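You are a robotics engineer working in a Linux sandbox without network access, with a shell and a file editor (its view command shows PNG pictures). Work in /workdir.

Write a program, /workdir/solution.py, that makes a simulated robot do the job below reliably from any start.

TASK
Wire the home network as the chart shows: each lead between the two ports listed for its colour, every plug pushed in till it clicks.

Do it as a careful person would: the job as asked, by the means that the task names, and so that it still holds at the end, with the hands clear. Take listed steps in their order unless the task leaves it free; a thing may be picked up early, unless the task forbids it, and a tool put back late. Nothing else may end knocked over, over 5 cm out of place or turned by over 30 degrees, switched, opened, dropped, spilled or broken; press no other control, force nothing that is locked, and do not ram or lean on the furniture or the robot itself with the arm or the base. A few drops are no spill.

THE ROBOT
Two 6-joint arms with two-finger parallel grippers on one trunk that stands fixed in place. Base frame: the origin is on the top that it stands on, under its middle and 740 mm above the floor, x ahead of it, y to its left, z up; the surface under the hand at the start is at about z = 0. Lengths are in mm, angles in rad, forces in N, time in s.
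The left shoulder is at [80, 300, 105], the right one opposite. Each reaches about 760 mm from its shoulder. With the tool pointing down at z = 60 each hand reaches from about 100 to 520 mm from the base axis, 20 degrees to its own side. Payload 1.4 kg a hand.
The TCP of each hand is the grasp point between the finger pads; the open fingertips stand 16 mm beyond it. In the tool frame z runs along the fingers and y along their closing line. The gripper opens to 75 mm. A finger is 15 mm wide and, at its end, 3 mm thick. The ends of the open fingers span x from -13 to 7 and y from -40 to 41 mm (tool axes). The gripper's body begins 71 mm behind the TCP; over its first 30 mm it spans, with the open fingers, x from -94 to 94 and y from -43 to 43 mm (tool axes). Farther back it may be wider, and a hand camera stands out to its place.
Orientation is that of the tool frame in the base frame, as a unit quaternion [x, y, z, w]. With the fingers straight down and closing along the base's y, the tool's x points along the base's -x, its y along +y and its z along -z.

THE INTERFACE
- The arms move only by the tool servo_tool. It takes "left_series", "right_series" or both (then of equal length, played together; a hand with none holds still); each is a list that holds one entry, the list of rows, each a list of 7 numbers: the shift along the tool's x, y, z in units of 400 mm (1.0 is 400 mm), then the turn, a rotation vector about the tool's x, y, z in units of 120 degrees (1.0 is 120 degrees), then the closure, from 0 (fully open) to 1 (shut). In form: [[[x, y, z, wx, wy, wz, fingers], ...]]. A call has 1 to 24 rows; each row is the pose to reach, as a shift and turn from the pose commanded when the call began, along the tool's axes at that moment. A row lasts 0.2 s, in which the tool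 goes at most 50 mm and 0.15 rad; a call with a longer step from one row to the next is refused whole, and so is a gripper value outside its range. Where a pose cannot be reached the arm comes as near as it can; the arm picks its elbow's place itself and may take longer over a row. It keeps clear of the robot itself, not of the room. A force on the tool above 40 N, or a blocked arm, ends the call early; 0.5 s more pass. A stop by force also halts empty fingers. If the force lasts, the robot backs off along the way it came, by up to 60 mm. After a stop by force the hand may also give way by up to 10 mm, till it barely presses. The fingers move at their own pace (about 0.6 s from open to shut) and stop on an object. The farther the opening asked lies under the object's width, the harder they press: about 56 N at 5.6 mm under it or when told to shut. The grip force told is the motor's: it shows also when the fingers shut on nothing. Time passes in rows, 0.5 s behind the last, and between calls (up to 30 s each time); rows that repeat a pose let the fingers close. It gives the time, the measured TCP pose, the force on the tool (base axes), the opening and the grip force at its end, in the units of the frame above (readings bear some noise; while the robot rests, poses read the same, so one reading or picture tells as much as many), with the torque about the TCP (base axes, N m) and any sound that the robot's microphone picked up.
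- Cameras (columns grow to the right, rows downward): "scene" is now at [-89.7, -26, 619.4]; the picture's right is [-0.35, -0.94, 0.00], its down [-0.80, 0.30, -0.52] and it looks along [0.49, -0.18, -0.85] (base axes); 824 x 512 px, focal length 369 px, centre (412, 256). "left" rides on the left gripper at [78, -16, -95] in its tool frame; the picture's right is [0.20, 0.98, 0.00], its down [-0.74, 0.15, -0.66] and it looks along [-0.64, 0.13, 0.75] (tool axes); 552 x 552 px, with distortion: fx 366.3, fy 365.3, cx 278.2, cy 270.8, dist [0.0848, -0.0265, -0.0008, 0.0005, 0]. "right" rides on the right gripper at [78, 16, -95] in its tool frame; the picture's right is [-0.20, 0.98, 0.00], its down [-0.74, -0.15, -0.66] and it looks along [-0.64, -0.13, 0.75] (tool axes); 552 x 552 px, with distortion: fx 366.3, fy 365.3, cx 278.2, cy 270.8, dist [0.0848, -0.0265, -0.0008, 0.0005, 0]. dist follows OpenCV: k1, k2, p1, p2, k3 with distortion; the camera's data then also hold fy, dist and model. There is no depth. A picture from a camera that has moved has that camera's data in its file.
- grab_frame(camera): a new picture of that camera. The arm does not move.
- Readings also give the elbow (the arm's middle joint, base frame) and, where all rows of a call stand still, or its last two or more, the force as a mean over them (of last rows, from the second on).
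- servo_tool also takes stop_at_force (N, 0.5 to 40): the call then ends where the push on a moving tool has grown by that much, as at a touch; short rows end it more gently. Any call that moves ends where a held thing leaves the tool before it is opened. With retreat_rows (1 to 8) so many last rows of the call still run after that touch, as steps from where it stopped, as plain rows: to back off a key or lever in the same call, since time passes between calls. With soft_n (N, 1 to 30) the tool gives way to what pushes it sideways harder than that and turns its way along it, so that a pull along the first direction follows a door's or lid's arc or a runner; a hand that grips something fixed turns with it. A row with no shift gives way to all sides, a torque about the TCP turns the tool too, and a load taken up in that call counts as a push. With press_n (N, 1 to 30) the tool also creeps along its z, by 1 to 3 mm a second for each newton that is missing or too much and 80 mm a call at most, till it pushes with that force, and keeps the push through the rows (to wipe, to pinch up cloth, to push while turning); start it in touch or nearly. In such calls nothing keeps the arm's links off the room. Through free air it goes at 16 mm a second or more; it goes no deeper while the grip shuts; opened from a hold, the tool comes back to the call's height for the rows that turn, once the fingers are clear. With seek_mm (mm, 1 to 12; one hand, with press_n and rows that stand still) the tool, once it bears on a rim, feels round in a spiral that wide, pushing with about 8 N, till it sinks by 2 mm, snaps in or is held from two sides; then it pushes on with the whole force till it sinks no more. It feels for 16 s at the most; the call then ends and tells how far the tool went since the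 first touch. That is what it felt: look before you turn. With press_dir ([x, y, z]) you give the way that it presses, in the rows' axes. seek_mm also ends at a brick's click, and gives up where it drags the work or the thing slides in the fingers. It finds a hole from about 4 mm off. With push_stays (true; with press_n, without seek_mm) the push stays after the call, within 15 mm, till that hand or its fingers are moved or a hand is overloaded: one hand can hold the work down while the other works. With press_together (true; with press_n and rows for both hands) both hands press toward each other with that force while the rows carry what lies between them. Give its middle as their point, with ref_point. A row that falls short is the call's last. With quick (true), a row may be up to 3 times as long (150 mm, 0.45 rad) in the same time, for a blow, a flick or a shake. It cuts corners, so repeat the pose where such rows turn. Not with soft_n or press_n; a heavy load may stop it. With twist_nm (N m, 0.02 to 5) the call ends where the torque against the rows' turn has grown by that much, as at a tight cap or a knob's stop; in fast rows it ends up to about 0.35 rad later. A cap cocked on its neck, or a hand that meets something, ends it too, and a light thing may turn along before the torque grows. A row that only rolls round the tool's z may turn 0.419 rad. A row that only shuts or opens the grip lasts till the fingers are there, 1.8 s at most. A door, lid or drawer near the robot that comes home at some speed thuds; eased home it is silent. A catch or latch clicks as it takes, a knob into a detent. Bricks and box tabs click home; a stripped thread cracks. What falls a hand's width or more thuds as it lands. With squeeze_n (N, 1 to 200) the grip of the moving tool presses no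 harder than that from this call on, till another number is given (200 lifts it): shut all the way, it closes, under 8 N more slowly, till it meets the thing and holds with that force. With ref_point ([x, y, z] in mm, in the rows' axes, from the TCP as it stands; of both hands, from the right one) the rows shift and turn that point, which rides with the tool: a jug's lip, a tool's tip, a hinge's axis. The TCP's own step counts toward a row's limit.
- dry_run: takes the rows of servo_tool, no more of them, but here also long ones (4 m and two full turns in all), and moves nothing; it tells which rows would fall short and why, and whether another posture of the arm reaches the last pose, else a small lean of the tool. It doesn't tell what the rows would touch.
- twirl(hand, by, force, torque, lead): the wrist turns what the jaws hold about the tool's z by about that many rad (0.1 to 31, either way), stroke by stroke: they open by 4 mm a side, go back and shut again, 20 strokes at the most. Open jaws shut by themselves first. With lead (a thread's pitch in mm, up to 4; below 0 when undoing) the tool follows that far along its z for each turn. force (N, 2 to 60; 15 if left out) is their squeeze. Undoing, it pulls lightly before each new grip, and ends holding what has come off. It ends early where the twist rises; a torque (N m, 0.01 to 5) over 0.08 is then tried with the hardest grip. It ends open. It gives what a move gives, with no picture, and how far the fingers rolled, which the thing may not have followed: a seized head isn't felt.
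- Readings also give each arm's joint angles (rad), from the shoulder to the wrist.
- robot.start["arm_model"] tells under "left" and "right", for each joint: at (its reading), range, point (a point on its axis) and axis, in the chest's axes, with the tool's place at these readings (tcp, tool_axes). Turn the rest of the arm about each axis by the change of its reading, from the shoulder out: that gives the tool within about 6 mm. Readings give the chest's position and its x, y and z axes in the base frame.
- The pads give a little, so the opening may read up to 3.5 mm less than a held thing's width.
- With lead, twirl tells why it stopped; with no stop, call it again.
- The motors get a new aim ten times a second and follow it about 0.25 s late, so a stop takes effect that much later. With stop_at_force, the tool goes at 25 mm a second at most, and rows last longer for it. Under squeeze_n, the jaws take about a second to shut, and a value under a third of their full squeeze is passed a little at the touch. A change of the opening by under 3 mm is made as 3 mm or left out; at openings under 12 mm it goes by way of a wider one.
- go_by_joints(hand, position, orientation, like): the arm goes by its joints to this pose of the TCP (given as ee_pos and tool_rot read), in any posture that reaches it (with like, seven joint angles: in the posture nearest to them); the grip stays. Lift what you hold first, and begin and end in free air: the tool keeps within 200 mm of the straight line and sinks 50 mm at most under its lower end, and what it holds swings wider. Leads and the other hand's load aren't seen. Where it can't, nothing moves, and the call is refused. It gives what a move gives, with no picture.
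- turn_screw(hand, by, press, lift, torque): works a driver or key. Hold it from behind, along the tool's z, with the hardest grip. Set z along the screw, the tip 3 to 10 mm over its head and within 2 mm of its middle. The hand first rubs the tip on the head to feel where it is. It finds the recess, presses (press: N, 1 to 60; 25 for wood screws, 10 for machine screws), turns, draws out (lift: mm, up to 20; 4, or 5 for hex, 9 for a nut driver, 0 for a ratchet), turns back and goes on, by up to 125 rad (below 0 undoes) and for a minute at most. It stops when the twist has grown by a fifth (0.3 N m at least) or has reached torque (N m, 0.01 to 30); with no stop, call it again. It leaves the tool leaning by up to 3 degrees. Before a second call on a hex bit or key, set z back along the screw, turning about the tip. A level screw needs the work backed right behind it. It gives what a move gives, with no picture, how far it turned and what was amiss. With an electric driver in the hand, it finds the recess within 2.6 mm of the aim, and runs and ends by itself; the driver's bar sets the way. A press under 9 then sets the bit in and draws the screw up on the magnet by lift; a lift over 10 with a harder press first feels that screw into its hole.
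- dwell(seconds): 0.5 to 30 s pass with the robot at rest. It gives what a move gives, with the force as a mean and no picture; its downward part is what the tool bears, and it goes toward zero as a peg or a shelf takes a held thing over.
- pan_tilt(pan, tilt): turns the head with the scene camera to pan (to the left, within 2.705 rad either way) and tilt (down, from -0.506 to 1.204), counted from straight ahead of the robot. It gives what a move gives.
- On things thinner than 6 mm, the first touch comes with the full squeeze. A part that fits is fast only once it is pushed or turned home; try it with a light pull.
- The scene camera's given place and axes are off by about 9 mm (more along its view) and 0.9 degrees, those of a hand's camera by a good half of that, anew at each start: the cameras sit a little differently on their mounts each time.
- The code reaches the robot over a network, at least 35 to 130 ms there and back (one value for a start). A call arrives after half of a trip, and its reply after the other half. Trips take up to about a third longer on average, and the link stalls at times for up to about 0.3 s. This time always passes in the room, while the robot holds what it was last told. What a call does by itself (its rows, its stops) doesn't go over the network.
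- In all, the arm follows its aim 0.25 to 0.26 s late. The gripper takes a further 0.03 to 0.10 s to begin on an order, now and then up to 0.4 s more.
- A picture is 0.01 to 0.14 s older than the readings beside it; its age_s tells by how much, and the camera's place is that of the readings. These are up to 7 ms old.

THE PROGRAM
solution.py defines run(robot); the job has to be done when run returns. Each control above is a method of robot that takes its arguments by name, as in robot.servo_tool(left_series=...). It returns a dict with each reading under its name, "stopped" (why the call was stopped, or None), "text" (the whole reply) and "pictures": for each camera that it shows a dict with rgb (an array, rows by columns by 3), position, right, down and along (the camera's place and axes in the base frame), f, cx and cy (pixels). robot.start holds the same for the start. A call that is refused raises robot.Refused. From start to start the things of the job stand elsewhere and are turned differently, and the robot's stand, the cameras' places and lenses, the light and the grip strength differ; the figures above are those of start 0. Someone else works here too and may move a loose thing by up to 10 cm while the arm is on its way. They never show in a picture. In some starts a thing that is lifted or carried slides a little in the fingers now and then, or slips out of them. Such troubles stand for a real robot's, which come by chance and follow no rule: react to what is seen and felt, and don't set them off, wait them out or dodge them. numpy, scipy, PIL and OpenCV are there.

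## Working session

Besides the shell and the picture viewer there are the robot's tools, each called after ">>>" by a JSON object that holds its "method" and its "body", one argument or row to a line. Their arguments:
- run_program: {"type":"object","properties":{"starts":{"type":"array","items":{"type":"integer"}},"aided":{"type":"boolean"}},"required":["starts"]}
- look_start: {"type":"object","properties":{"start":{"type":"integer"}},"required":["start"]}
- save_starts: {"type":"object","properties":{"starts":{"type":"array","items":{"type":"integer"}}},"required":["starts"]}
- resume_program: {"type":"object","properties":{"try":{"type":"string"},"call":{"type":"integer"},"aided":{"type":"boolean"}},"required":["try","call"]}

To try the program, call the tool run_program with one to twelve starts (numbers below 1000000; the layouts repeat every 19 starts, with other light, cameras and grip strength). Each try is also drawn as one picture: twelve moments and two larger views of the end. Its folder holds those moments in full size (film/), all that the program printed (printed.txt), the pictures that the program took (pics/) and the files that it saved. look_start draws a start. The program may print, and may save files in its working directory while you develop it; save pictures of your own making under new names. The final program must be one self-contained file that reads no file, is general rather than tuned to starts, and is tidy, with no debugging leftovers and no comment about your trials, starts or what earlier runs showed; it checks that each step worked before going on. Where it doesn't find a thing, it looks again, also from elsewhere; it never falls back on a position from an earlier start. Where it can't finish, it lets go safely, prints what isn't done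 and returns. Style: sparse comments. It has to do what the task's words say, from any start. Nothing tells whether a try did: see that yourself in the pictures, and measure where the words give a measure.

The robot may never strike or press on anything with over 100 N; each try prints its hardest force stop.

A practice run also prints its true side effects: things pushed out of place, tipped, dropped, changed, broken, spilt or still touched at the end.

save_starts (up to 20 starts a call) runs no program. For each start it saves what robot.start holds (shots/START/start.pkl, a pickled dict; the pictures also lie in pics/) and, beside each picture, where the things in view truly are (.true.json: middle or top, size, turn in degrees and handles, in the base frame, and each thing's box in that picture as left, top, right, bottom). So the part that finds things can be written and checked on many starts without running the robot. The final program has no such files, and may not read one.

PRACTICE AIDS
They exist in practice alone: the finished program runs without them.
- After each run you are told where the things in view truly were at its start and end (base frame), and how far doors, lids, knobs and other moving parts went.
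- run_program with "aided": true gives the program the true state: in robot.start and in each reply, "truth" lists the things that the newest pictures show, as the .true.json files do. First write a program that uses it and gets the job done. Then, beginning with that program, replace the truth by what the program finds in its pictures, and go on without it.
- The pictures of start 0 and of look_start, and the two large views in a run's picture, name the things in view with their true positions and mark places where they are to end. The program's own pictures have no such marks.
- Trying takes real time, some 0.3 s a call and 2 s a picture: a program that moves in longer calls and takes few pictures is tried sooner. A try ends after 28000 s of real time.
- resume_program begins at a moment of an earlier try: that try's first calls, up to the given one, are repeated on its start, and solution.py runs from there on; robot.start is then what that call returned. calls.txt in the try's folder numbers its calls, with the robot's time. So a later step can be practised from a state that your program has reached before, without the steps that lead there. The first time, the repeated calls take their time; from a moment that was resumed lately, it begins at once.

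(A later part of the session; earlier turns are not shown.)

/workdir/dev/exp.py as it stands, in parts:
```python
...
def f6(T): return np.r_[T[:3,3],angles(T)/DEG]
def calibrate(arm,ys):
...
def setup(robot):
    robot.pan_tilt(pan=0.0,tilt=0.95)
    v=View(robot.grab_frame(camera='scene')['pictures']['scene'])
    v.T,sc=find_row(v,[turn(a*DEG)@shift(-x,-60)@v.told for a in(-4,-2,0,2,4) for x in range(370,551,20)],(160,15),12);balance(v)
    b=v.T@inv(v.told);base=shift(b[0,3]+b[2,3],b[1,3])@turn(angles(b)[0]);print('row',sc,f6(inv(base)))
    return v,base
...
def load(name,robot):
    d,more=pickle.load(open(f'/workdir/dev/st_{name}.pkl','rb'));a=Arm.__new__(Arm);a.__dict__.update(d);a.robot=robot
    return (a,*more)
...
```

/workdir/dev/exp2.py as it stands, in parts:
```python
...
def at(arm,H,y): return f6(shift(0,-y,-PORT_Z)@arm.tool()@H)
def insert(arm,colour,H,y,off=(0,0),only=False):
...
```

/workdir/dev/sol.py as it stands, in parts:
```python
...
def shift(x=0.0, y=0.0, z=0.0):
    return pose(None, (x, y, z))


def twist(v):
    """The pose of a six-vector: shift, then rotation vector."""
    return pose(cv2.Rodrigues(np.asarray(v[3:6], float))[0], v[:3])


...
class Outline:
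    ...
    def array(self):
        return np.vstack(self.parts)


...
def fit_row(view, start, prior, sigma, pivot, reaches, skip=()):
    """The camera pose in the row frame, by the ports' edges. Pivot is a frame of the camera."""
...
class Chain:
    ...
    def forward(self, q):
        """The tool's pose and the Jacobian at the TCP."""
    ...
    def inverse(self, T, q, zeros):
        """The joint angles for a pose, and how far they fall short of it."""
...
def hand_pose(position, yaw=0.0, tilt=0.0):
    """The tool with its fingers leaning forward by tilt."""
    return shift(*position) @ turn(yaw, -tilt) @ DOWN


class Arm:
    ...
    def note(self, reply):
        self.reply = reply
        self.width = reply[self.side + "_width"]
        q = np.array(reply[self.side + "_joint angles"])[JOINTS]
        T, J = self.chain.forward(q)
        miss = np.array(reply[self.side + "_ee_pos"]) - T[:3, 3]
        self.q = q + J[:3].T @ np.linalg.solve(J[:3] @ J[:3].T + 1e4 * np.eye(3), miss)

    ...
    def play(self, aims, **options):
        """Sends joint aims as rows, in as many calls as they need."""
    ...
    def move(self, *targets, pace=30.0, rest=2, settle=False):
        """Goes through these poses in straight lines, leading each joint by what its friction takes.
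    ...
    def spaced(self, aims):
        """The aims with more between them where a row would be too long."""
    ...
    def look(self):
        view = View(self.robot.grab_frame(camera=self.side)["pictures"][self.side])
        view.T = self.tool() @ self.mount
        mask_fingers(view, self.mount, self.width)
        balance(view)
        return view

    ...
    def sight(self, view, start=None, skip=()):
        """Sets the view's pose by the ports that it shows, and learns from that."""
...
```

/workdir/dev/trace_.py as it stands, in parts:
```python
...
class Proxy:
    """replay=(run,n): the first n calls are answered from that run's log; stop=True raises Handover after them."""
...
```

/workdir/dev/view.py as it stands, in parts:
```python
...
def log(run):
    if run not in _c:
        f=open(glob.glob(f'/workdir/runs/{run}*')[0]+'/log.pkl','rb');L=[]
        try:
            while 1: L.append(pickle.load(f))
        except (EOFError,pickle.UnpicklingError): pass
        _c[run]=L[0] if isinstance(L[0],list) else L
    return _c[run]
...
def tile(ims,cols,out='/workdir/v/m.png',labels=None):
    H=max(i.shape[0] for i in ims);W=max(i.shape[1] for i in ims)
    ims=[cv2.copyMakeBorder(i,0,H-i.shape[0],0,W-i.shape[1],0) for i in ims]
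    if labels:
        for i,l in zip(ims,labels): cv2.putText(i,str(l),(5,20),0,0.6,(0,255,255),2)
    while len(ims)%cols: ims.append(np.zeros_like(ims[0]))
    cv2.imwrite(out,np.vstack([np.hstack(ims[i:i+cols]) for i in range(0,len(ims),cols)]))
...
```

```bash
cd /workdir/runs; cat 021_start0/printed.txt | cut -c1-230; echo; cat 014_start0/printed.txt | cut -c1-230; echo; grep -n "push\|home\|search" 019_start0/printed.txt | cut -c1-200 | head -40; python3 -c "
import pickle,numpy as np
s=pickle.load(open('/workdir/shots/0/start.pkl','rb'))
np.set_printoptions(precision=3,suppress=True)
m=s['arm_model']['left']
for k,v in m.items(): print(k,np.array(v).tolist())
"
```

```text
8 [ 3.75  0.86  1.42  0.15 -0.35  0.18] [ 2.45 -0.05  0.4  -0.07 -0.27  0.15] [-8.7, 1.6, -2.3] [ -23.   -7.  -31. -151.   58.   -0.]  False
11 [ 4.76  1.32  1.5   0.26 -0.46  0.1 ] [ 2.47 -0.05  0.39 -0.03 -0.36  0.11] [-11.4, 0.6, -0.7] [ -31.   -7.  -44. -205.   82.   -1.]  False
14 [ 5.7   1.55  1.82  0.34 -0.55  0.11] [ 2.48 -0.06  0.39 -0.05 -0.41  0.11] [-14.3, 0.8, -0.4] [ -40.   -8.  -56. -262.  104.   -2.]  False
17 [ 6.32  1.9   2.2   0.42 -0.55  0.09] [ 6.32  1.91  2.2   0.42 -0.55  0.09] [-18.7, 3.4, -2.6] [ -48.   -9.  -68. -320.  128.   -4.]  False
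19 [ 7.01  2.48  2.39  0.52 -0.51  0.26] [ 7.02  2.49  2.39  0.52 -0.51  0.26] [-19.7, 2.3, 0.2] [ -54.  -11.  -71. -363.  141.   -4.]  False
21 [ 7.52  2.68  2.5   0.56 -0.54  0.26] [ 7.53  2.69  2.5   0.56 -0.54  0.26] [-22.5, 2.5, -1.3] [ -60.  -12.  -80. -401.  157.   -5.]  False
23 [ 9.81  2.88  3.05  0.19 -0.88  0.3 ] [ 9.84  2.91  3.06  0.2  -0.88  0.3 ] [-23.5, 2.6, -4.4] [ -64.  -13.  -87. -433.  173.    4.]  False
24.5 [11.26  2.87  3.01  0.07 -0.99  0.47] [11.28  2.89  3.01  0.07 -0.99  0.47] [-27.3, 3.6, -2.9] [ -70.  -11.  -97. -459.  181.    6.]  False

1 start [5.4  0.01 0.7  0.01 0.08 0.09] lead 5.40 F [-11.8, 4.9, -1.4] [ -27.   12.  -17. -103.   43.   -8.] {'stopped': None, 'arm_model': {'left': {'at': [0.01082, 0.43878, 0.0, 1.33238, 1.38265, 1.55648, 0.01292], 'range': [[-2
[]
4 10 [ 6.91 -0.15  0.71 -0.58 -0.56  0.21] lead 7.01 F [-12.2, 3.3, -1.5] [ -34.   -2.  -37. -163.   89.    9.] {'stopped': None}
[]
7 14 [ 8.16 -0.24  0.68 -0.51 -0.47  0.46] lead 8.25 F [-13.7, 0.7, -0.3] [ -51.  -10.  -39. -244.  122.    8.] {'stopped': None}
[]
10 18 [ 8.64 -0.25  0.68 -0.6  -0.48  0.5 ] lead 8.73 F [-16.9, 0.7, -0.1] [ -66.  -12.  -55. -312.  160.    8.] {'stopped': None}
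['heard: snap']
13 22 [12.49 -0.22  0.64 -0.   -1.    0.36] lead 12.56 F [-20.1, 1.1, -0.8] [ -79.  -20.  -57. -378.  192.    1.] {'stopped': None, 'heard': 'snap'}
[]
16 25 [12.43 -0.18  0.56 -0.04 -0.4   0.78] lead 12.46 F [-27.3, -0.2, -1.4] [ -94.  -23.  -62. -449.  218.   -1.] {'stopped': None}
['stops so far: 1', 'stopped in row 8 (left hand): the arm was blocked; the commanded pose is now the measured one']
19 28 [12.41 -0.14  0.45  0.    0.16  0.53] lead 12.42 F [-1.2, -0.2, -3.5] [0. 0. 0. 0. 0. 0.] {'stopped': 'stopped in row 8 (left hand): the arm was blocked; the commanded pose is now the measured one', 'stops so far': 1, 'stopp

2: search 0 (0, 0) [ 1.11  0.34  5.29  0.22 -0.19 -0.07] [-7.1, 2.1, 0.4]
4: search 1 (0, 0) [ 2.97  0.69  0.81  0.09 -0.47 -0.03] [-8.4, 3.3, -3.3]
5: push 14 [ 7.43  1.34  1.93 -0.32 -0.86  0.43] [-9.3, -1.9, 1.0] [ -39.  -13.  -50. -258.  103.   13.]  None
6: push 20 [11.72  2.41  2.33 -0.32 -0.92  0.69] [-22.7, 1.5, -2.3] [ -56.  -17.  -70. -376.  146.   14.]  None
7: push 24 [14.07  2.76  2.94 -0.14 -0.75  0.98] [-20.5, -1.6, 0.2] [ -70.  -20.  -79. -464.  172.   10.]  None
8: push 28 [ 9.01  0.61  0.86 -0.83  0.15  0.98] [1.8, -0.9, -2.8] [0. 0. 0. 0. 0. 0.]  stopped in row 6 (left hand): the arm was blocked; the commanded pose is now the measured one
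9:15 home [ 8.5  -0.15  0.22 -0.95  0.38  1.02] lead 8.62 F [-1.0, -0.2, 0.1] [ -7.   2.  -6. -12.  -7.  12.] {'stopped': None, 'stops so far': 1}
18: search 0 (2, -1.5) [ 2.49  6.37  1.78  0.3  -0.    0.34] [-13.2, 7.5, -3.8]
20: search 1 (2, -1.5) [1.25 3.67 3.18 0.05 0.12 0.5 ] [-4.5, -2.0, 1.9]
22: search 2 (2, -1.5) [ 0.77  5.31  1.88 -0.    0.41  0.86] [-12.1, 7.4, -3.7]
24: search 3 (2, -1.5) [0.39 4.95 4.46 0.1  0.13 0.8 ] [-8.3, 0.9, -0.7]
26: push 14 [ 3.23  6.52  1.88  1.05 -0.8   0.17] [-13.4, 0.2, -1.7] [ -50.   -7.  -43. -215.  137.   -2.]  None
27: push 20 [ 5.32  7.62  2.32  0.96 -0.17  0.59] [-28.3, 8.7, -3.8] [ -82.   -2.  -65. -329.  200.   -6.]  None
28: push 24 [6.39 8.57 2.83 0.99 0.11 0.76] [-30.3, 5.3, -3.3] [ -99.   -6.  -69. -405.  243.   -7.]  None
29: push 28 [0.76 5.5  1.62 0.13 0.94 0.43] [0.0, -0.7, -1.0] [0. 0. 0. 0. 0. 0.]  stopped in row 10 (left hand): the arm was blocked; the commanded pose is now the measured one
30:58 home [ 0.04  5.15  1.2  -0.72  2.1   1.73] lead 0.26 F [-11.5, 6.4, -2.5] [ -8.   8.  -8. -51.   7.   4.] {'stopped': None, 'stops so far': 2}
39: search 0 (-2, 2) [ 1.72  2.98  7.39  0.08 -0.25  0.83] [-8.1, 0.5, 0.0]
41: search 1 (-2, 2) [ 1.49  4.05  5.94 -0.   -0.19  0.55] [-8.8, -0.1, -1.4]
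43: search 2 (-2, 2) [ 1.22  4.02  4.83 -0.09  0.15  0.57] [-7.9, 0.1, -1.2]
45: search 3 (-2, 2) [ 0.81  3.16  4.47 -0.08 -0.03  0.68] [-8.8, 0.9, -0.3]
47: push 14 [ 2.93  3.85  7.27  0.13 -1.31  0.52] [-14.2, 0.0, -0.3] [   2.  -15.  -46. -308.    5.    8.]  None
48: push 20 [ 4.39  4.18  7.77  0.08 -0.    0.74] [-19.2, 0.4, 1.8] [  -1.  -15.  -66. -476.    7.    9.]  None
49: push 24 [ 0.02  3.42  5.61 -0.21  1.23  0.63] [-0.8, 0.1, -0.1] [0. 0. 0. 0. 0. 0.]  stopped in row 6 (left hand): the arm was blocked; the commanded pose is now the measured one
50:98 home [ 0.7   2.76 -2.24 -0.    2.51  0.54] lead 0.87 F [-4.7, -0.2, -0.1] [  2.   6.  -9. -46.  -3.   4.] {'stopped': None, 'stops so far': 3}
59: search 0 (2, 2) [ 0.7   5.01  3.76 -0.3  -0.11  0.76] [-6.9, 2.1, 0.6]
61: search 1 (2, 2) [ 0.03  2.34  4.34 -0.38 -0.38  0.37] [-9.1, 3.8, -0.7]
63: search 2 (2, 2) [-0.62  3.43  1.59 -0.45 -0.14  0.67] [-10.5, 3.7, -0.7]
65: search 3 (2, 2) [-0.76  2.53  3.78 -0.54 -0.28  0.42] [-10.7, 4.3, -2.2]
67: push 14 [ 1.28  5.39  3.32  0.78 -1.67  0.56] [-13.9, 0.6, -0.5] [ -40.   -7.  -57. -233.   99.    4.]  None
68: push 20 [ 3.54  6.28  3.89  0.51 -0.77  1.02] [-20.9, 0.1, 0.9] [ -63.   -8.  -73. -368.  152.    4.]  None
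69: push 24 [ 4.4   6.54  4.19  0.59 -0.49  0.91] [-23.6, 0.3, 1.6] [ -76.   -8.  -87. -448.  190.    1.]  None
70: push 28 [-0.97  4.47  2.38 -0.09  0.57  0.84] [0.0, -0.6, -0.1] [0. 0. 0. 0. 0. 0.]  stopped in row 6 (left hand): the arm was blocked; the commanded pose is now the measured one
71:140 home [-0.99  4.3   1.68 -0.45  1.73  1.23] lead -0.82 F [-6.9, 2.6, -0.6] [ -9.  21. -24. -39.   0.   3.] {'stopped': None, 'stops so far': 4}
at [0.01082, 0.43878, 0.0, 1.33238, 1.38265, 1.55648, 0.01292]
range [[-2.58309, 3.01942], [-1.53589, 2.05949], [0.0, 0.0], [0.03491, 3.05433], [-1.53589, 1.53589], [0.03491, 3.10669], [-2.05949, 2.05949]]
point [[60.0, 300.0, -40.9], [80.0, 299.8, 0.0], [80.0, 299.8, 0.0], [192.1, 298.5, 239.0], [444.2, 295.8, 249.1], [482.8, 295.4, 174.6], [442.8, 295.4, 139.8]]
axis [[0.0, 0.0, -1.0], [0.0108, 0.9999, 0.0], [0.0, 0.0, 0.0], [0.0108, 0.9999, 0.0], [0.0108, 0.9999, 0.0], [0.9999, -0.0108, -0.0121], [0.0122, 0.0143, 0.9998]]
slides [False, False, False, False, False, False, False]
tcp [397.2, 293.4, 9.4]
tool_axes [[-0.9999, -0.0021, 0.0122], [-0.0023, 0.9999, -0.0142], [-0.0122, -0.0143, -0.9998]]
```

```bash
cd /workdir/dev; python3 view.py 021 4 0.62 0-40
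```

```text
(no output)
```

View /workdir/v/m.png

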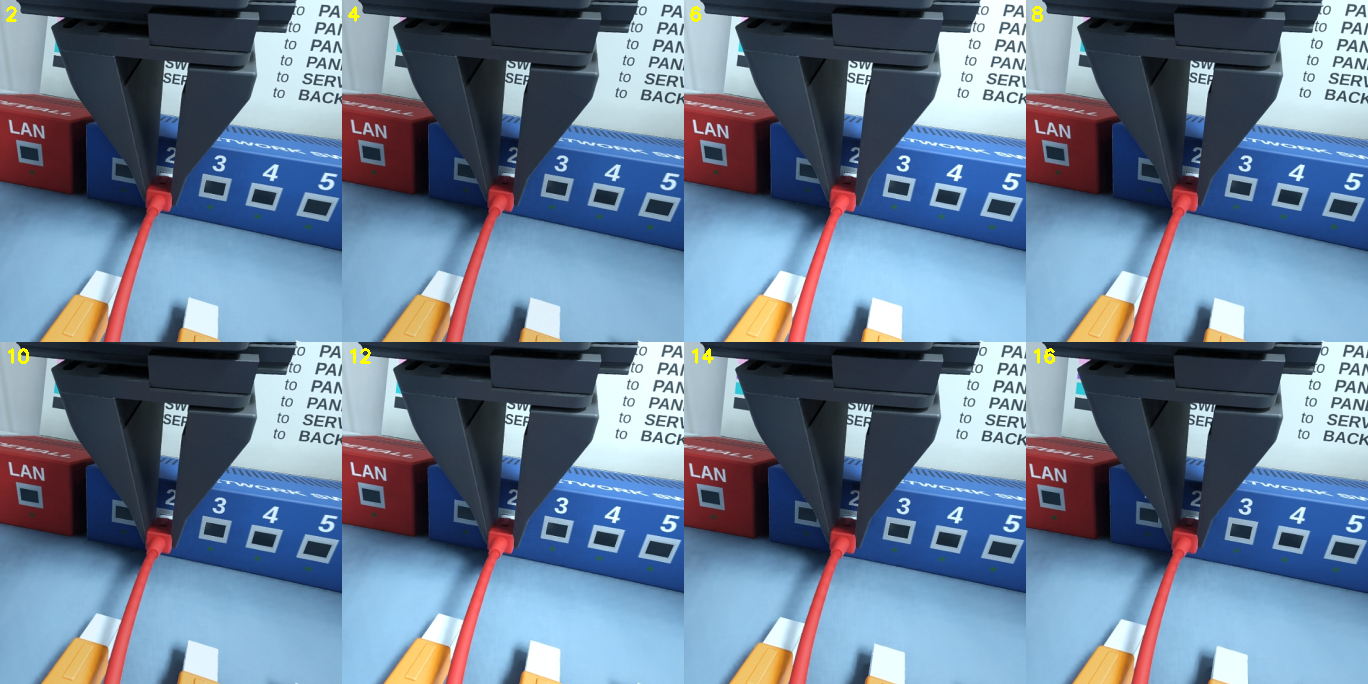

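```bash
cd /workdir; cat > dev/exp3.py <<'E'
from exp2 import *
def wrench_aim(arm,H,w,q=None):
    q=arm.q if q is None else q
    T,J=arm.chain.forward(q+arm.error[6:12]);R=T[:3,:3]@H[:3,:3];lever=T[:3,:3]@H[:3,3]
    f=R@np.array(w[:3],float);m=R@np.array(w[3:],float)*1000
    return q-SAG+J.T@np.r_[f,np.cross(lever,f)+m]/STIFFNESS
def cam(arm,H,y):
    v=arm.look();T,info,e,good=fit_row(v,v.T,v.T,[6,6,6,.03,.03,.03],inv(arm.mount),[12,8,6,4,3,2,1.5])
    return f6(shift(0,-y,-PORT_Z)@T@inv(arm.mount)@H),good.mean()
def nose_wrench(arm,H):
    r=arm.reply;f=np.array(r[arm.side+'_ft_force']);m=np.array(r[arm.side+'_ft_torque'])
    T=arm.chain.forward(arm.q+arm.error[6:12])[0];lever=T[:3,:3]@H[:3,3]/1000
    return np.r_[f,m-np.cross(lever,f)]
E
cat > solution.py <<'E'
import sys
sys.path.insert(0,'/workdir/dev')
from exp3 import *
def run(robot):
    robot=Proxy(robot)
    arm,H,y=load('c',robot);arm.heard=''
    F=12
    def trial(name,ws,F=12):
        b=np.array([F,0,0,0,0,0.]);p0=at(arm,H,y)
        ok=arm.play(arm.spaced([wrench_aim(arm,H,b+w) for w in ws]+[wrench_aim(arm,H,b)]*2))
        p=at(arm,H,y);print(name,F,'d %.2f'%(p[0]-p0[0]),p,nose_wrench(arm,H),arm.heard,'' if ok else 'STOP')
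    e=np.eye(6);sq=lambda v,n=3:[v,v,-v,-v]*n
    trial('none',[0*e[0]]*2);trial('none',[0*e[0]]*2)
    print(cam(arm,H,y))
    for name,v in [('yaw.4',.4*e[5]),('pitch.4',.4*e[4]),('roll.4',.4*e[3]),('fy5',5*e[1]),('fz5',5*e[2]),('yaw.8',.8*e[5]),('pitch.8',.8*e[4]),('roll.8',.8*e[3]),('fx6',6*e[0])]:
        trial(name,sq(v))
    print(cam(arm,H,y))
    for F in (16,19):
        trial('none',[0*e[0]]*2,F)
        for name,v in [('yaw.6',.6*e[5]),('pitch.4',.4*e[4]),('roll.6',.6*e[3])]:
            trial(name,sq(v),F)
            if arm.heard:break
        print(cam(arm,H,y))
        if arm.heard:break
E
```

```text
(no output)
```

>>> {"method": "resume_program", "body": {
  "try": "019_start0",
  "call": 24
}}

```text
start 0: the program ran to its end; ended at 105 s after 24 calls; force stops 0; side effects: net red lead b is still touched; picture: runs/022_start0/film.png
truly, at the start (base frame, mm): red patch lead middle [334.0, 148.0, 3.0]; red plug middle [429.0, 173.0, 6.0], turned -87.0 degrees; red plug middle [431.0, 133.0, 6.0], turned -87.0 degrees; yellow patch lead middle [327.0, 272.0, 3.0]; yellow plug middle [419.0, 305.0, 6.0], turned -83.0 degrees; yellow plug middle [424.0, 265.0, 6.0], turned -83.0 degrees; green patch lead middle [349.0, -147.0, 3.0]; green plug middle [441.0, -82.0, 6.0], turned -65.0 degrees; green plug middle [458.0, -118.0, 6.0], turned -65.0 degrees; orange patch lead middle [284.0, 70.0, 3.0]; orange plug middle [396.0, 84.0, 6.0], turned -93.0 degrees; orange plug middle [394.0, 44.0, 6.0], turned -93.0 degrees; blue patch lead middle [275.0, 3.0, 3.0]; blue plug middle [388.0, 8.0, 6.0], turned -98.0 degrees; blue plug middle [383.0, -32.0, 6.0], turned -98.0 degrees; pink patch lead middle [210.0, -282.0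, 3.0]
truly, at the end (base frame, mm): red patch lead middle [366.0, 92.0, 12.0]; red plug middle [435.0, 170.0, 6.0], turned -58.0 degrees; red plug middle [473.0, 72.0, 28.0], turned -92.0 degrees; yellow patch lead middle [327.0, 272.0, 3.0]; yellow plug middle [419.0, 305.0, 6.0], turned -83.0 degrees; yellow plug middle [424.0, 265.0, 6.0], turned -83.0 degrees; green patch lead middle [349.0, -147.0, 3.0]; green plug middle [441.0, -82.0, 6.0], turned -65.0 degrees; green plug middle [458.0, -118.0, 6.0], turned -65.0 degrees; orange patch lead middle [284.0, 70.0, 3.0]; orange plug middle [396.0, 84.0, 6.0], turned -93.0 degrees; orange plug middle [394.0, 44.0, 6.0], turned -93.0 degrees; blue patch lead middle [275.0, 3.0, 3.0]; blue plug middle [388.0, 8.0, 6.0], turned -98.0 degrees; blue plug middle [383.0, -32.0, 6.0], turned -98.0 degrees; pink patch lead middle [210.0, -282.0, 3.0]
none 12 d 1.72 [ 4.69  1.32  1.77  0.37 -0.79 -0.1 ] [-13.8    2.5   -4.4    0.01  -0.09  -0.14]  
none 12 d -0.01 [ 4.67  1.27  1.87  0.26 -0.82 -0.07] [-10.7    0.1   -3.4    0.06   0.07  -0.08]  
(array([ 2.26, -0.06,  0.44, -0.11, -0.58, -0.11]), np.float64(0.9562841530054644))
yaw.4 12 d 0.07 [ 4.74  1.3   1.85  0.15 -0.76 -0.15] [-11.9   -0.6   -1.9    0.21  -0.15   0.07]  
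pitch.4 12 d 0.11 [ 4.85  1.45  1.85  0.28 -0.76 -0.2 ] [-12.4    0.7   -1.5    0.12   0.05  -0.03]  
roll.4 12 d -0.01 [ 4.84  1.4   1.85  0.17 -0.76 -0.15] [-10.7   -0.3   -0.3    0.23   0.12   0.06]  
fy5 12 d 0.04 [ 4.88  1.38  1.86  0.17 -0.79 -0.17] [-10.7   -1.9    0.2    0.37   0.11   0.05]  
fz5 12 d -0.12 [ 4.76  1.34  1.84  0.26 -0.74 -0.19] [-14.1    1.7   -1.2    0.04  -0.16  -0.06]  
yaw.8 12 d 4.09 [ 8.85  1.24  1.93 -0.71 -1.46  0.03] [-10.2   -0.6   -3.     0.2   -0.1   -0.09]  
pitch.8 12 d 0.28 [ 9.13  1.36  1.82 -0.73 -1.52  0.1 ] [-11.1    0.2   -4.3    0.18   0.01  -0.05]  
roll.8 12 d 0.14 [ 9.27  1.35  1.96 -0.94 -1.52  0.1 ] [-10.9   -1.7   -2.5    0.39  -0.     0.02]  
fx6 12 d 0.02 [ 9.29  1.34  1.92 -0.94 -1.51  0.11] [-10.3   -0.4   -3.7    0.26  -0.12   0.  ]  
(array([ 6.63, -0.06,  0.48, -1.38, -1.07,  0.16]), np.float64(0.946524064171123))
none 16 d 1.00 [10.29  1.75  2.41 -0.84 -1.73  0.13] [-13.5    0.9   -3.2    0.29  -0.    -0.06]  
yaw.6 16 d 0.97 [11.26  1.92  2.58 -1.3  -1.85  0.21] [-14.1   -1.1   -2.5    0.36   0.1    0.01]  
pitch.4 16 d -0.00 [11.26  1.82  2.59 -1.31 -1.86  0.21] [-13.     0.3   -3.7    0.25   0.09  -0.02]  
roll.6 16 d 0.01 [11.27  1.74  2.69 -1.26 -1.87  0.17] [-13.8   -0.4   -3.6    0.24   0.03   0.03]  
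(array([ 7.52, -0.12,  0.5 , -1.84, -1.16,  0.21]), np.float64(0.9414893617021277))
none 19 d 0.65 [11.91  1.97  3.07 -1.2  -2.03  0.21] [-18.1    1.3   -4.1    0.22  -0.04  -0.03]  
yaw.6 19 d 0.11 [12.02  2.06  3.17 -1.23 -2.04  0.21] [-18.2   -0.1   -5.4    0.43  -0.07   0.03]  
pitch.4 19 d 0.10 [12.12  2.19  3.07 -1.16 -2.03  0.19] [-17.1   -0.3   -4.3    0.32   0.1    0.05]  
roll.6 19 d 0.14 [12.26  2.07  3.19 -1.17 -2.09  0.16] [-16.8   -1.2   -2.7    0.36   0.06   0.03]  
(array([ 7.74, -0.13,  0.56, -1.74, -1.33,  0.14]), np.float64(0.9521276595744681))
```

```bash
cd /workdir; cat > solution.py <<'E'
import sys
sys.path.insert(0,'/workdir/dev')
from exp3 import *
def run(robot):
    robot=Proxy(robot)
    arm,H,y=load('c',robot);arm.heard='';log=[]
    def trial(name,ws,F=12,**o):
        b=np.array([F,0,0,0,0,0.]);p0=at(arm,H,y)
        A=[wrench_aim(arm,H,b+w) for w in ws]+[wrench_aim(arm,H,b)]*2
        ok=arm.play(A if o else arm.spaced(A),**o)
        p=at(arm,H,y);print(name,F,'d %.2f'%(p[0]-p0[0]),p,nose_wrench(arm,H),np.round((arm.aim-arm.q)*1000),arm.heard,'' if ok else arm.reply['stopped'][:60])
    e=np.eye(6);sq=lambda v,n=3:[v,v,-v,-v]*n
    trial('none',[0*e[0]]*1,7)
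    trial('yaw.8',sq(.8*e[5],2),7)
    trial('yaw1.2',sq(1.2*e[5],2),7)
    print(cam(arm,H,y))
    trial('yaw1.2',sq(1.2*e[5],2),12)
    trial('yaw1.2',sq(1.2*e[5],2),12)
    print(cam(arm,H,y))
    for F in (15,18,21):
        trial('yaw1.2',sq(1.2*e[5],2),F)
        trial('yaw1.2',sq(1.2*e[5],2),F)
        print(cam(arm,H,y))
        if arm.heard:return
    for dF in (6,10,14):
        trial('pulse%d'%dF,[dF*e[0],0*e[0]],20,quick=True)
        print(cam(arm,H,y))
        if arm.heard or arm.reply['stopped']:return
E
```

```text
(no output)
```

>>> {"method": "resume_program", "body": {
  "try": "019_start0",
  "call": 24
}}

```text
start 0: the program ran to its end; ended at 74 s after 16 calls; force stops 0; side effects: net red lead b is still touched; picture: runs/023_start0/film.png
truly, at the start (base frame, mm): red patch lead middle [334.0, 148.0, 3.0]; red plug middle [429.0, 173.0, 6.0], turned -87.0 degrees; red plug middle [431.0, 133.0, 6.0], turned -87.0 degrees; yellow patch lead middle [327.0, 272.0, 3.0]; yellow plug middle [419.0, 305.0, 6.0], turned -83.0 degrees; yellow plug middle [424.0, 265.0, 6.0], turned -83.0 degrees; green patch lead middle [349.0, -147.0, 3.0]; green plug middle [441.0, -82.0, 6.0], turned -65.0 degrees; green plug middle [458.0, -118.0, 6.0], turned -65.0 degrees; orange patch lead middle [284.0, 70.0, 3.0]; orange plug middle [396.0, 84.0, 6.0], turned -93.0 degrees; orange plug middle [394.0, 44.0, 6.0], turned -93.0 degrees; blue patch lead middle [275.0, 3.0, 3.0]; blue plug middle [388.0, 8.0, 6.0], turned -98.0 degrees; blue plug middle [383.0, -32.0, 6.0], turned -98.0 degrees; pink patch lead middle [210.0, -282.0, 3.0]
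truly, at the end (base frame, mm): red patch lead middle [371.0, 90.0, 12.0]; red plug middle [437.0, 170.0, 6.0], turned -56.0 degrees; red plug middle [478.0, 72.0, 28.0], turned -92.0 degrees; yellow patch lead middle [327.0, 272.0, 3.0]; yellow plug middle [419.0, 305.0, 6.0], turned -83.0 degrees; yellow plug middle [424.0, 265.0, 6.0], turned -83.0 degrees; green patch lead middle [349.0, -147.0, 3.0]; green plug middle [441.0, -82.0, 6.0], turned -65.0 degrees; green plug middle [458.0, -118.0, 6.0], turned -65.0 degrees; orange patch lead middle [284.0, 70.0, 3.0]; orange plug middle [396.0, 84.0, 6.0], turned -93.0 degrees; orange plug middle [394.0, 44.0, 6.0], turned -93.0 degrees; blue patch lead middle [275.0, 3.0, 3.0]; blue plug middle [388.0, 8.0, 6.0], turned -98.0 degrees; blue plug middle [383.0, -32.0, 6.0], turned -98.0 degrees; pink patch lead middle [210.0, -282.0, 3.0]
none 7 d 0.40 [ 3.37  0.8   1.24  0.12 -0.54 -0.06] [-9.    1.2  -3.3   0.03 -0.2  -0.06] [ -20.   -8.  -25. -134.   56.   -0.]  
yaw.8 7 d 0.77 [ 4.14  0.87  1.16 -1.06 -0.64  0.21] [-5.8  -0.3  -2.7   0.11 -0.05 -0.11] [ -18.   -9.  -27. -130.   62.   23.]  
yaw1.2 7 d 0.65 [ 4.79  0.75  1.49 -1.83 -0.73  0.33] [-5.3   1.1  -3.5  -0.03 -0.04 -0.15] [ -18.   -9.  -26. -134.   58.   15.]  
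(array([ 3.73, -0.1 ,  0.41, -2.08, -0.75,  0.32]), np.float64(0.9565217391304348))
yaw1.2 12 d 4.07 [ 8.86  1.03  1.96 -2.5  -1.44  0.53] [-9.2  -0.5  -2.6  -0.08 -0.02 -0.05] [ -29.  -16.  -43. -221.   89.   18.]  
yaw1.2 12 d 0.82 [ 9.68  0.84  1.91 -3.59 -1.61  1.01] [-12.1    2.1   -2.5    0.04  -0.04  -0.19] [ -32.  -16.  -43. -235.   87.   21.]  
(array([ 7.12, -0.37,  0.38, -4.03, -1.07,  1.01]), np.float64(0.9417989417989417))
yaw1.2 15 d 1.58 [11.26  0.82  2.27 -3.55 -1.9   0.88] [-14.1    1.6   -3.     0.17  -0.09   0.09] [ -36.  -18.  -56. -294.  105.    1.]  
yaw1.2 15 d 0.81 [12.07  0.76  2.46 -3.44 -2.03  0.78] [-11.    -0.7   -1.7    0.27   0.07   0.14] [ -37.  -19.  -55. -298.  104.   -1.]  
(array([ 8.66, -0.59,  0.46, -4.05, -1.47,  0.76]), np.float64(0.9680851063829787))
yaw1.2 18 d 1.79 [13.86  1.05  2.71 -2.67 -2.22  0.25] [-14.3   -1.    -3.1    0.38   0.18   0.3 ] [ -42.  -23.  -66. -356.  127.  -12.]  
yaw1.2 18 d 1.03 [14.89  1.42  2.84 -1.99 -2.28 -0.23] [-17.1    0.8   -3.7    0.23  -0.03   0.22] [ -44.  -22.  -66. -356.  131.  -11.]  
(array([10.96, -0.66,  0.47, -2.64, -1.64, -0.27]), np.float64(0.9368421052631579))
yaw1.2 21 d 2.71 [17.6   1.89  3.5  -1.52 -2.7  -0.59] [-19.6    1.1   -5.     0.06  -0.09   0.09] [ -53.  -26.  -76. -407.  153.   -5.] snap 
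yaw1.2 21 d 0.44 [18.04  2.15  3.48 -1.2  -2.7  -0.76] [-22.4    1.9   -4.     0.07  -0.17   0.12] [ -56.  -27.  -76. -415.  155.   -5.] snap 
(array([12.94, -0.47,  0.53, -1.89, -1.63, -0.79]), np.float64(0.93048128342246))
```

```bash
cd /workdir/dev; cat > an11.py <<'E'
from exp3 import *
from view import log
X=[];Y=[]
for run in ('021','022','023'):
    arm,H,y=load('c',None);T=arm.chain.forward(arm.aim)[0];aim=arm.aim
    for n,kw,r in log(run):
        if n!='servo_tool':continue
        row=np.array(kw['left_series'][0][-1][:6])*([400]*3+[120*DEG]*3)
        T=T@twist(row);aim=arm.chain.inverse(T,aim,np.zeros(6))[0]
        arm.note(r);J=arm.chain.forward(arm.q)[1]
        tau=-J.T@np.r_[r['left_ft_force'],1000*np.array(r['left_ft_torque'])]/1000
        X.append(aim-arm.q);Y.append(tau)
X=np.array(X);Y=np.array(Y)
for j in range(6):
    A=np.c_[X[:,j],np.ones(len(X))];c=np.linalg.lstsq(A,Y[:,j],rcond=None)[0]
    print(j,c,'res',np.std(A@c-Y[:,j]),'range',X[:,j].min(),X[:,j].max(),'K0',(X[:,j]@Y[:,j])/(X[:,j]@X[:,j]))
E
python3 an11.py
```

```text
0 [64.15 -0.32] res 0.3407005912823833 range -0.07030584260025646 -0.01805209337407898 K0 71.41757413139005
1 [89.17 -0.94] res 0.6229793533865622 range -0.026973829068623112 -0.0067658474605349905 K0 143.17939439753866
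2 [78.85 -0.53] res 0.646395069591375 range -0.09726962861117605 -0.02506043277182357 K0 87.84199756015857
3 [11.96  0.01] res 0.4203941391578293 range -0.45925872721796634 -0.12965872787470667 K0 11.915873963754926
4 [8.38 0.07] res 0.09196730578929281 range 0.05640111839894746 0.18052820519153956 K0 8.97091458710461
5 [5.7  0.04] res 0.07338883610141708 range -0.01202094447324148 0.02304122937205416 K0 6.878808175167437
```

```bash
cd /workdir/dev; cat > an12.py <<'E'
import json,glob,cv2,numpy as np
from view import tile
ims=[];lab=[]
for n in range(19):
    for cam in ('right','scene'):
        d=json.load(open(f'../shots/{n}/pics/000_{cam}.true.json'))
        T=[t for t in d['things'] if 'black' in t['name'] or 'USB' in t['name'] or 'usb' in t['name']]
        if cam=='right' or n<2: print(n,cam,[(t['name'],t['centre'],t.get('size'),t.get('yaw'),t.get('tilt'),t.get('foot_top_z')) for t in T if 'plug' in t['name']])
        P=[t for t in T if 'plug' in t['name']]
        if cam=='right' and P:
            b=np.array([t['box'] for t in P]);c=(b[:,:2].min(0)+b[:,2:].max(0))//2
            im=cv2.imread(f'../shots/{n}/pics/000_{cam}.png');x,y=np.clip(c-65,0,552-130)
            ims.append(cv2.resize(im[y:y+130,x:x+130][::-1,::-1],None,fx=2.4,fy=2.4,interpolation=cv2.INTER_CUBIC));lab.append(n)
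tile(ims,4,labels=lab)
E
python3 an12.py | grep -v "\[\]"
```

```text
Traceback (most recent call last):
  File "/workdir/dev/an12.py", line 14, in <module>
    tile(ims,4,labels=lab)
    ~~~~^^^^^^^^^^^^^^^^^^
  File "/workdir/dev/view.py", line 22, in tile
    H=max(i.shape[0] for i in ims);W=max(i.shape[1] for i in ims)
ValueError: max() iterable argument is empty
```

View /workdir/v/m.png

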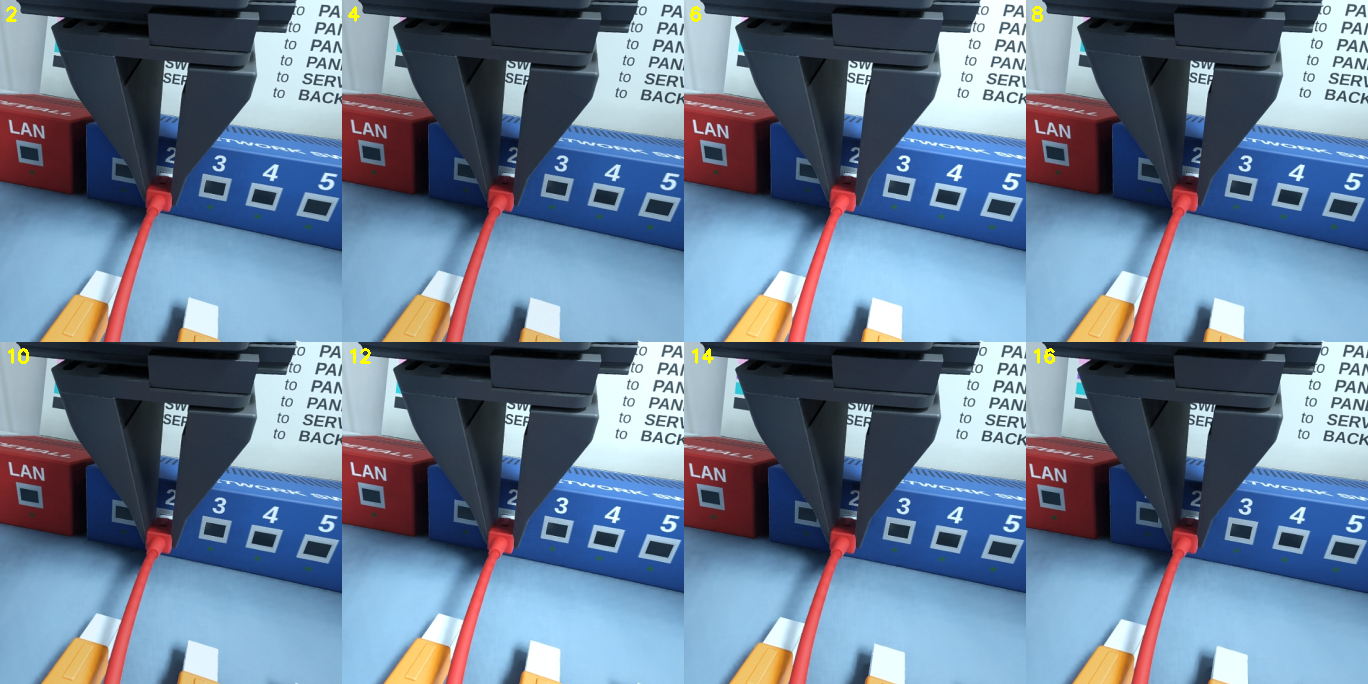

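```bash
cd /workdir; cat > solution.py <<'E'
import sys
sys.path.insert(0,'/workdir/dev')
from exp3 import *
import io,contextlib
def run(robot):
    robot=Proxy(robot)
    with contextlib.redirect_stdout(io.StringIO()) as out:
        v,base=setup(robot)
        robot.put(('note',None,dict(base=base,scene=v.T)))
        arms={s:Arm(robot,s,base) for s in('left','right')}
        y0=inv(base)[1,3]
        calibrate(arms['left'],[(-110,250,90,0,10),(-150,140,110,-10,0),(-120,30,90,5,20),(-60,180,70,12,28)])
        arms['left'].move(hand_pose((-120,300-y0,130),0,0),rest=0)
        calibrate(arms['right'],[(-110,-260,90,0,10),(-150,-130,110,10,0),(-150,-400,110,-5,0),(-60,-330,70,-12,28)])
    open('cal.txt','w').write(out.getvalue())
    a=arms['right']
    for x in (-170,-110):
        a.move(hand_pose((x,-385,60),0,10*DEG));v=a.look();a.sight(v)
        robot.put(('note',robot.n-1,dict(T=v.T,mount=a.mount,width=a.width)))
    for s in arms: 
        d=dict(arms[s].__dict__);d.pop('robot');d.pop('reply');robot.put(('note',s,d))
    pickle.dump(base,open('base.pkl','wb'))
    print('calls',robot.calls)
E
```

```text
(no output)
```

>>> {"method": "run_program", "body": {
  "starts": [0,3,8,13,14,23]
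}}

```text
start 0: the program ran to its end; ended at 31 s after 23 calls; force stops 0; side effects: none; picture: runs/024_start0/film.png
truly, at the start (base frame, mm): red patch lead middle [334.0, 148.0, 3.0]; red plug middle [429.0, 173.0, 6.0], turned -87.0 degrees; red plug middle [431.0, 133.0, 6.0], turned -87.0 degrees; yellow patch lead middle [327.0, 272.0, 3.0]; yellow plug middle [419.0, 305.0, 6.0], turned -83.0 degrees; yellow plug middle [424.0, 265.0, 6.0], turned -83.0 degrees; green patch lead middle [349.0, -147.0, 3.0]; green plug middle [441.0, -82.0, 6.0], turned -65.0 degrees; green plug middle [458.0, -118.0, 6.0], turned -65.0 degrees; orange patch lead middle [284.0, 70.0, 3.0]; orange plug middle [396.0, 84.0, 6.0], turned -93.0 degrees; orange plug middle [394.0, 44.0, 6.0], turned -93.0 degrees; blue patch lead middle [275.0, 3.0, 3.0]; blue plug middle [388.0, 8.0, 6.0], turned -98.0 degrees; blue plug middle [383.0, -32.0, 6.0], turned -98.0 degrees; pink patch lead middle [210.0, -282.0, 3.0]
truly, at the end (base frame, mm): red patch lead middle [334.0, 148.0, 3.0]; red plug middle [429.0, 173.0, 6.0], turned -87.0 degrees; red plug middle [431.0, 133.0, 6.0], turned -87.0 degrees; yellow patch lead middle [327.0, 272.0, 3.0]; yellow plug middle [419.0, 305.0, 6.0], turned -83.0 degrees; yellow plug middle [424.0, 265.0, 6.0], turned -83.0 degrees; green patch lead middle [349.0, -147.0, 3.0]; green plug middle [441.0, -82.0, 6.0], turned -65.0 degrees; green plug middle [458.0, -118.0, 6.0], turned -65.0 degrees; orange patch lead middle [284.0, 70.0, 3.0]; orange plug middle [396.0, 84.0, 6.0], turned -93.0 degrees; orange plug middle [394.0, 44.0, 6.0], turned -93.0 degrees; blue patch lead middle [275.0, 3.0, 3.0];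 blue plug middle [388.0, 8.0, 6.0], turned -98.0 degrees; blue plug middle [383.0, -32.0, 6.0], turned -98.0 degrees; pink patch lead middle [210.0, -282.0, 3.0]
calls 23

start 3: the program ran to its end; ended at 31 s after 23 calls; force stops 0; side effects: none; picture: runs/024_start3/film.png
truly, at the start (base frame, mm): red patch lead middle [300.0, 239.0, 3.0]; red plug middle [397.0, 226.0, 6.0], turned -110.0 degrees; red plug middle [384.0, 188.0, 6.0], turned -110.0 degrees; yellow patch lead middle [298.0, 328.0, 3.0]; yellow plug middle [395.0, 312.0, 6.0], turned -111.0 degrees; yellow plug middle [380.0, 275.0, 6.0], turned -111.0 degrees; green patch lead middle [272.0, -71.0, 3.0]; green plug middle [380.0, -38.0, 6.0], turned -83.0 degrees; green plug middle [385.0, -78.0, 6.0], turned -83.0 degrees; orange patch lead middle [337.0, 143.0, 4.0]; orange plug middle [447.0, 154.0, 7.0], turned 102.0 degrees; orange plug middle [443.0, 126.0, 6.0], turned 73.0 degrees; blue patch lead middle [349.0, 57.0, 3.0]; blue plug middle [457.0, 35.0, 6.0], turned -111.0 degrees; blue plug middle [452.0, 10.0, 6.0], turned -107.0 degrees; pink patch lead middle [213.0, -183.0, 3.0]
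truly, at the end (base frame, mm): red patch lead middle [300.0, 239.0, 3.0]; red plug middle [397.0, 226.0, 6.0], turned -110.0 degrees; red plug middle [384.0, 188.0, 6.0], turned -110.0 degrees; yellow patch lead middle [298.0, 328.0, 3.0]; yellow plug middle [395.0, 312.0, 6.0], turned -111.0 degrees; yellow plug middle [380.0, 275.0, 6.0], turned -111.0 degrees; green patch lead middle [272.0, -71.0, 3.0]; green plug middle [380.0, -38.0, 6.0], turned -83.0 degrees; green plug middle [385.0, -78.0, 6.0], turned -83.0 degrees; orange patch lead middle [337.0, 143.0, 4.0]; orange plug middle [447.0, 154.0, 7.0], turned 102.0 degrees; orange plug middle [443.0, 126.0, 6.0], turned 73.0 degrees; blue patch lead middle [349.0, 57.0, 3.0]; blue plug middle [457.0, 35.0, 6.0], turned -111.0 degrees; blue plug middle [452.0, 10.0, 6.0], turned -107.0 degrees; pink patch lead middle [213.0, -183.0, 3.0]
calls 23

start 8: the program ran to its end; ended at 32 s after 23 calls; force stops 0; side effects: none; picture: runs/024_start8/film.png
truly, at the start (base frame, mm): red patch lead middle [339.0, 275.0, 3.0]; red plug middle [435.0, 295.0, 6.0], turned -90.0 degrees; red plug middle [435.0, 255.0, 6.0], turned -90.0 degrees; yellow patch lead middle [366.0, 334.0, 3.0]; yellow plug middle [456.0, 373.0, 6.0], turned -79.0 degrees; yellow plug middle [464.0, 334.0, 6.0], turned -79.0 degrees; green patch lead middle [274.0, 51.0, 6.0]; green plug middle [378.0, 14.0, 6.0], turned -121.0 degrees; green plug middle [362.0, -23.0, 6.0], turned -121.0 degrees; orange patch lead middle [299.0, 117.0, 15.0]; orange plug middle [386.0, 187.0, 8.0], turned -141.0 degrees; orange plug middle [400.0, 161.0, 7.0], turned -154.0 degrees; blue patch lead middle [352.0, 104.0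, 3.0]; blue plug middle [461.0, 76.0, 6.0], turned -114.0 degrees; blue plug middle [444.0, 40.0, 6.0], turned -114.0 degrees; pink patch lead middle [335.0, -270.0, 5.0]
truly, at the end (base frame, mm): red patch lead middle [339.0, 275.0, 3.0]; red plug middle [435.0, 295.0, 6.0], turned -90.0 degrees; red plug middle [435.0, 255.0, 6.0], turned -90.0 degrees; yellow patch lead middle [366.0, 334.0, 3.0]; yellow plug middle [456.0, 373.0, 6.0], turned -79.0 degrees; yellow plug middle [464.0, 334.0, 6.0], turned -79.0 degrees; green patch lead middle [274.0, 51.0, 6.0]; green plug middle [378.0, 14.0, 6.0], turned -121.0 degrees; green plug middle [362.0, -23.0, 6.0], turned -121.0 degrees; orange patch lead middle [299.0, 117.0, 15.0]; orange plug middle [386.0, 187.0, 8.0], turned -141.0 degrees; orange plug middle [400.0, 161.0, 7.0], turned -154.0 degrees; blue patch lead middle [352.0, 104.0, 3.0]; blue plug middle [461.0, 76.0, 6.0], turned -114.0 degrees; blue plug middle [444.0, 40.0, 6.0], turned -114.0 degrees; pink patch lead middle [335.0, -270.0, 5.0]
calls 23

start 13: the program ran to its end; ended at 31 s after 23 calls; force stops 0; side effects: none; picture: runs/024_start13/film.png
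truly, at the start (base frame, mm): red patch lead middle [295.0, 224.0, 20.0]; red plug middle [392.0, 219.0, 9.0], turned 177.0 degrees; red plug middle [378.0, 180.0, 7.0], turned -152.0 degrees; yellow patch lead middle [317.0, 263.0, 3.0]; yellow plug middle [397.0, 319.0, 6.0], turned -68.0 degrees; yellow plug middle [413.0, 282.0, 6.0], turned -67.0 degrees; green patch lead middle [228.0, -40.0, 4.0]; green plug middle [341.0, -24.0, 6.0], turned -89.0 degrees; green plug middle [337.0, -53.0, 6.0], turned -86.0 degrees; orange patch lead middle [241.0, 129.0, 3.0]; orange plug middle [352.0, 152.0, 6.0], turned -89.0 degrees; orange plug middle [353.0, 112.0, 6.0], turned -89.0 degrees; blue patch lead middle [290.0, 9.0, 3.0]; blue plug middle [387.0, 56.0, 6.0], turned -64.0 degrees; blue plug middle [405.0, 20.0, 6.0], turned -64.0 degrees; pink patch lead middle [304.0, -180.0, 3.0]
truly, at the end (base frame, mm): red patch lead middle [295.0, 224.0, 20.0]; red plug middle [392.0, 219.0, 9.0], turned 177.0 degrees; red plug middle [378.0, 180.0, 7.0], turned -152.0 degrees; yellow patch lead middle [317.0, 263.0, 3.0]; yellow plug middle [397.0, 319.0, 6.0], turned -68.0 degrees; yellow plug middle [413.0, 282.0, 6.0], turned -67.0 degrees; green patch lead middle [228.0, -40.0, 4.0]; green plug middle [341.0, -24.0, 6.0], turned -89.0 degrees; green plug middle [337.0, -53.0, 6.0], turned -86.0 degrees; orange patch lead middle [241.0, 129.0, 3.0]; orange plug middle [352.0, 152.0, 6.0], turned -89.0 degrees; orange plug middle [353.0, 112.0, 6.0], turned -89.0 degrees; blue patch lead middle [290.0, 9.0, 3.0]; blue plug middle [387.0, 56.0, 6.0], turned -64.0 degrees; blue plug middle [405.0, 20.0, 6.0], turned -64.0 degrees; pink patch lead middle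 [304.0, -180.0, 3.0]
calls 23

start 14: the program ran to its end; ended at 30 s after 23 calls; force stops 0; side effects: none; picture: runs/024_start14/film.png
truly, at the start (base frame, mm): red patch lead middle [365.0, 255.0, 3.0]; red plug middle [462.0, 235.0, 6.0], turned -113.0 degrees; red plug middle [445.0, 199.0, 6.0], turned -115.0 degrees; yellow patch lead middle [258.0, 287.0, 4.0]; yellow plug middle [340.0, 339.0, 6.0], turned -69.0 degrees; yellow plug middle [353.0, 308.0, 6.0], turned -66.0 degrees; green patch lead middle [317.0, -66.0, 3.0]; green plug middle [421.0, -34.0, 6.0], turned -74.0 degrees; green plug middle [431.0, -73.0, 6.0], turned -74.0 degrees; orange patch lead middle [280.0, 125.0, 4.0]; orange plug middle [394.0, 145.0, 6.0], turned -86.0 degrees; orange plug middle [387.0, 123.0, 6.0], turned -79.0 degrees; blue patch lead middle [282.0, 73.0, 4.0]; blue plug middle [393.0, 69.0, 6.0], turned -102.0 degrees; blue plug middle [389.0, 31.0, 6.0], turned -102.0 degrees; pink patch lead middle [337.0, -262.0, 3.0]
truly, at the end (base frame, mm): red patch lead middle [365.0, 255.0, 3.0]; red plug middle [462.0, 235.0, 6.0], turned -113.0 degrees; red plug middle [445.0, 199.0, 6.0], turned -115.0 degrees; yellow patch lead middle [258.0, 287.0, 4.0]; yellow plug middle [340.0, 339.0, 6.0], turned -69.0 degrees; yellow plug middle [353.0, 308.0, 6.0], turned -66.0 degrees; green patch lead middle [317.0, -66.0, 3.0]; green plug middle [421.0, -34.0, 6.0], turned -74.0 degrees; green plug middle [431.0, -73.0, 6.0], turned -74.0 degrees; orange patch lead middle [280.0, 125.0, 4.0]; orange plug middle [394.0, 145.0, 6.0], turned -86.0 degrees; orange plug middle [387.0, 123.0, 6.0], turned -79.0 degrees; blue patch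 lead middle [282.0, 73.0, 4.0]; blue plug middle [393.0, 69.0, 6.0], turned -102.0 degrees; blue plug middle [389.0, 31.0, 6.0], turned -102.0 degrees; pink patch lead middle [337.0, -262.0, 3.0]
calls 23

start 23: the program ran to its end; ended at 32 s after 23 calls; force stops 0; side effects: none; picture: runs/024_start23/film.png
truly, at the start (base frame, mm): red patch lead middle [186.0, 360.0, 3.0]; red plug middle [283.0, 345.0, 6.0], turned -111.0 degrees; red plug middle [269.0, 308.0, 6.0], turned -111.0 degrees; yellow patch lead middle [278.0, 477.0, 5.0]; yellow plug middle [363.0, 444.0, 6.0], turned -123.0 degrees; yellow plug middle [341.0, 411.0, 6.0], turned -123.0 degrees; green patch lead middle [182.0, 17.0, 3.0]; green plug middle [274.0, 82.0, 6.0], turned -65.0 degrees; green plug middle [291.0, 46.0, 6.0], turned -65.0 degrees; orange patch lead middle [237.0, 214.0, 3.0]; orange plug middle [344.0, 250.0, 6.0], turned -82.0 degrees; orange plug middle [350.0, 211.0, 6.0], turned -82.0 degrees; blue patch lead middle [231.0, 145.0, 3.0]; blue plug middle [339.0, 175.0, 6.0], turned -85.0 degrees; blue plug middle [343.0, 135.0, 6.0], turned -85.0 degrees; pink patch lead middle [242.0, -160.0, 3.0]
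truly, at the end (base frame, mm): red patch lead middle [186.0, 360.0, 3.0]; red plug middle [283.0, 345.0, 6.0], turned -111.0 degrees; red plug middle [269.0, 308.0, 6.0], turned -111.0 degrees; yellow patch lead middle [278.0, 477.0, 5.0]; yellow plug middle [363.0, 444.0, 6.0], turned -123.0 degrees; yellow plug middle [341.0, 411.0, 6.0], turned -123.0 degrees; green patch lead middle [182.0, 17.0, 3.0]; green plug middle [274.0, 82.0, 6.0], turned -65.0 degrees; green plug middle [291.0, 46.0, 6.0], turned -65.0 degrees; orange patch lead middle [237.0, 214.0, 3.0]; orange plug middle [344.0, 250.0, 6.0], turned -82.0 degrees; orange plug middle [350.0, 211.0, 6.0], turned -82.0 degrees; blue patch lead middle [231.0, 145.0, 3.0]; blue plug middle [339.0, 175.0, 6.0], turned -85.0 degrees; blue plug middle [343.0, 135.0, 6.0], turned -85.0 degrees; pink patch lead middle [242.0, -160.0, 3.0]
calls 23
```

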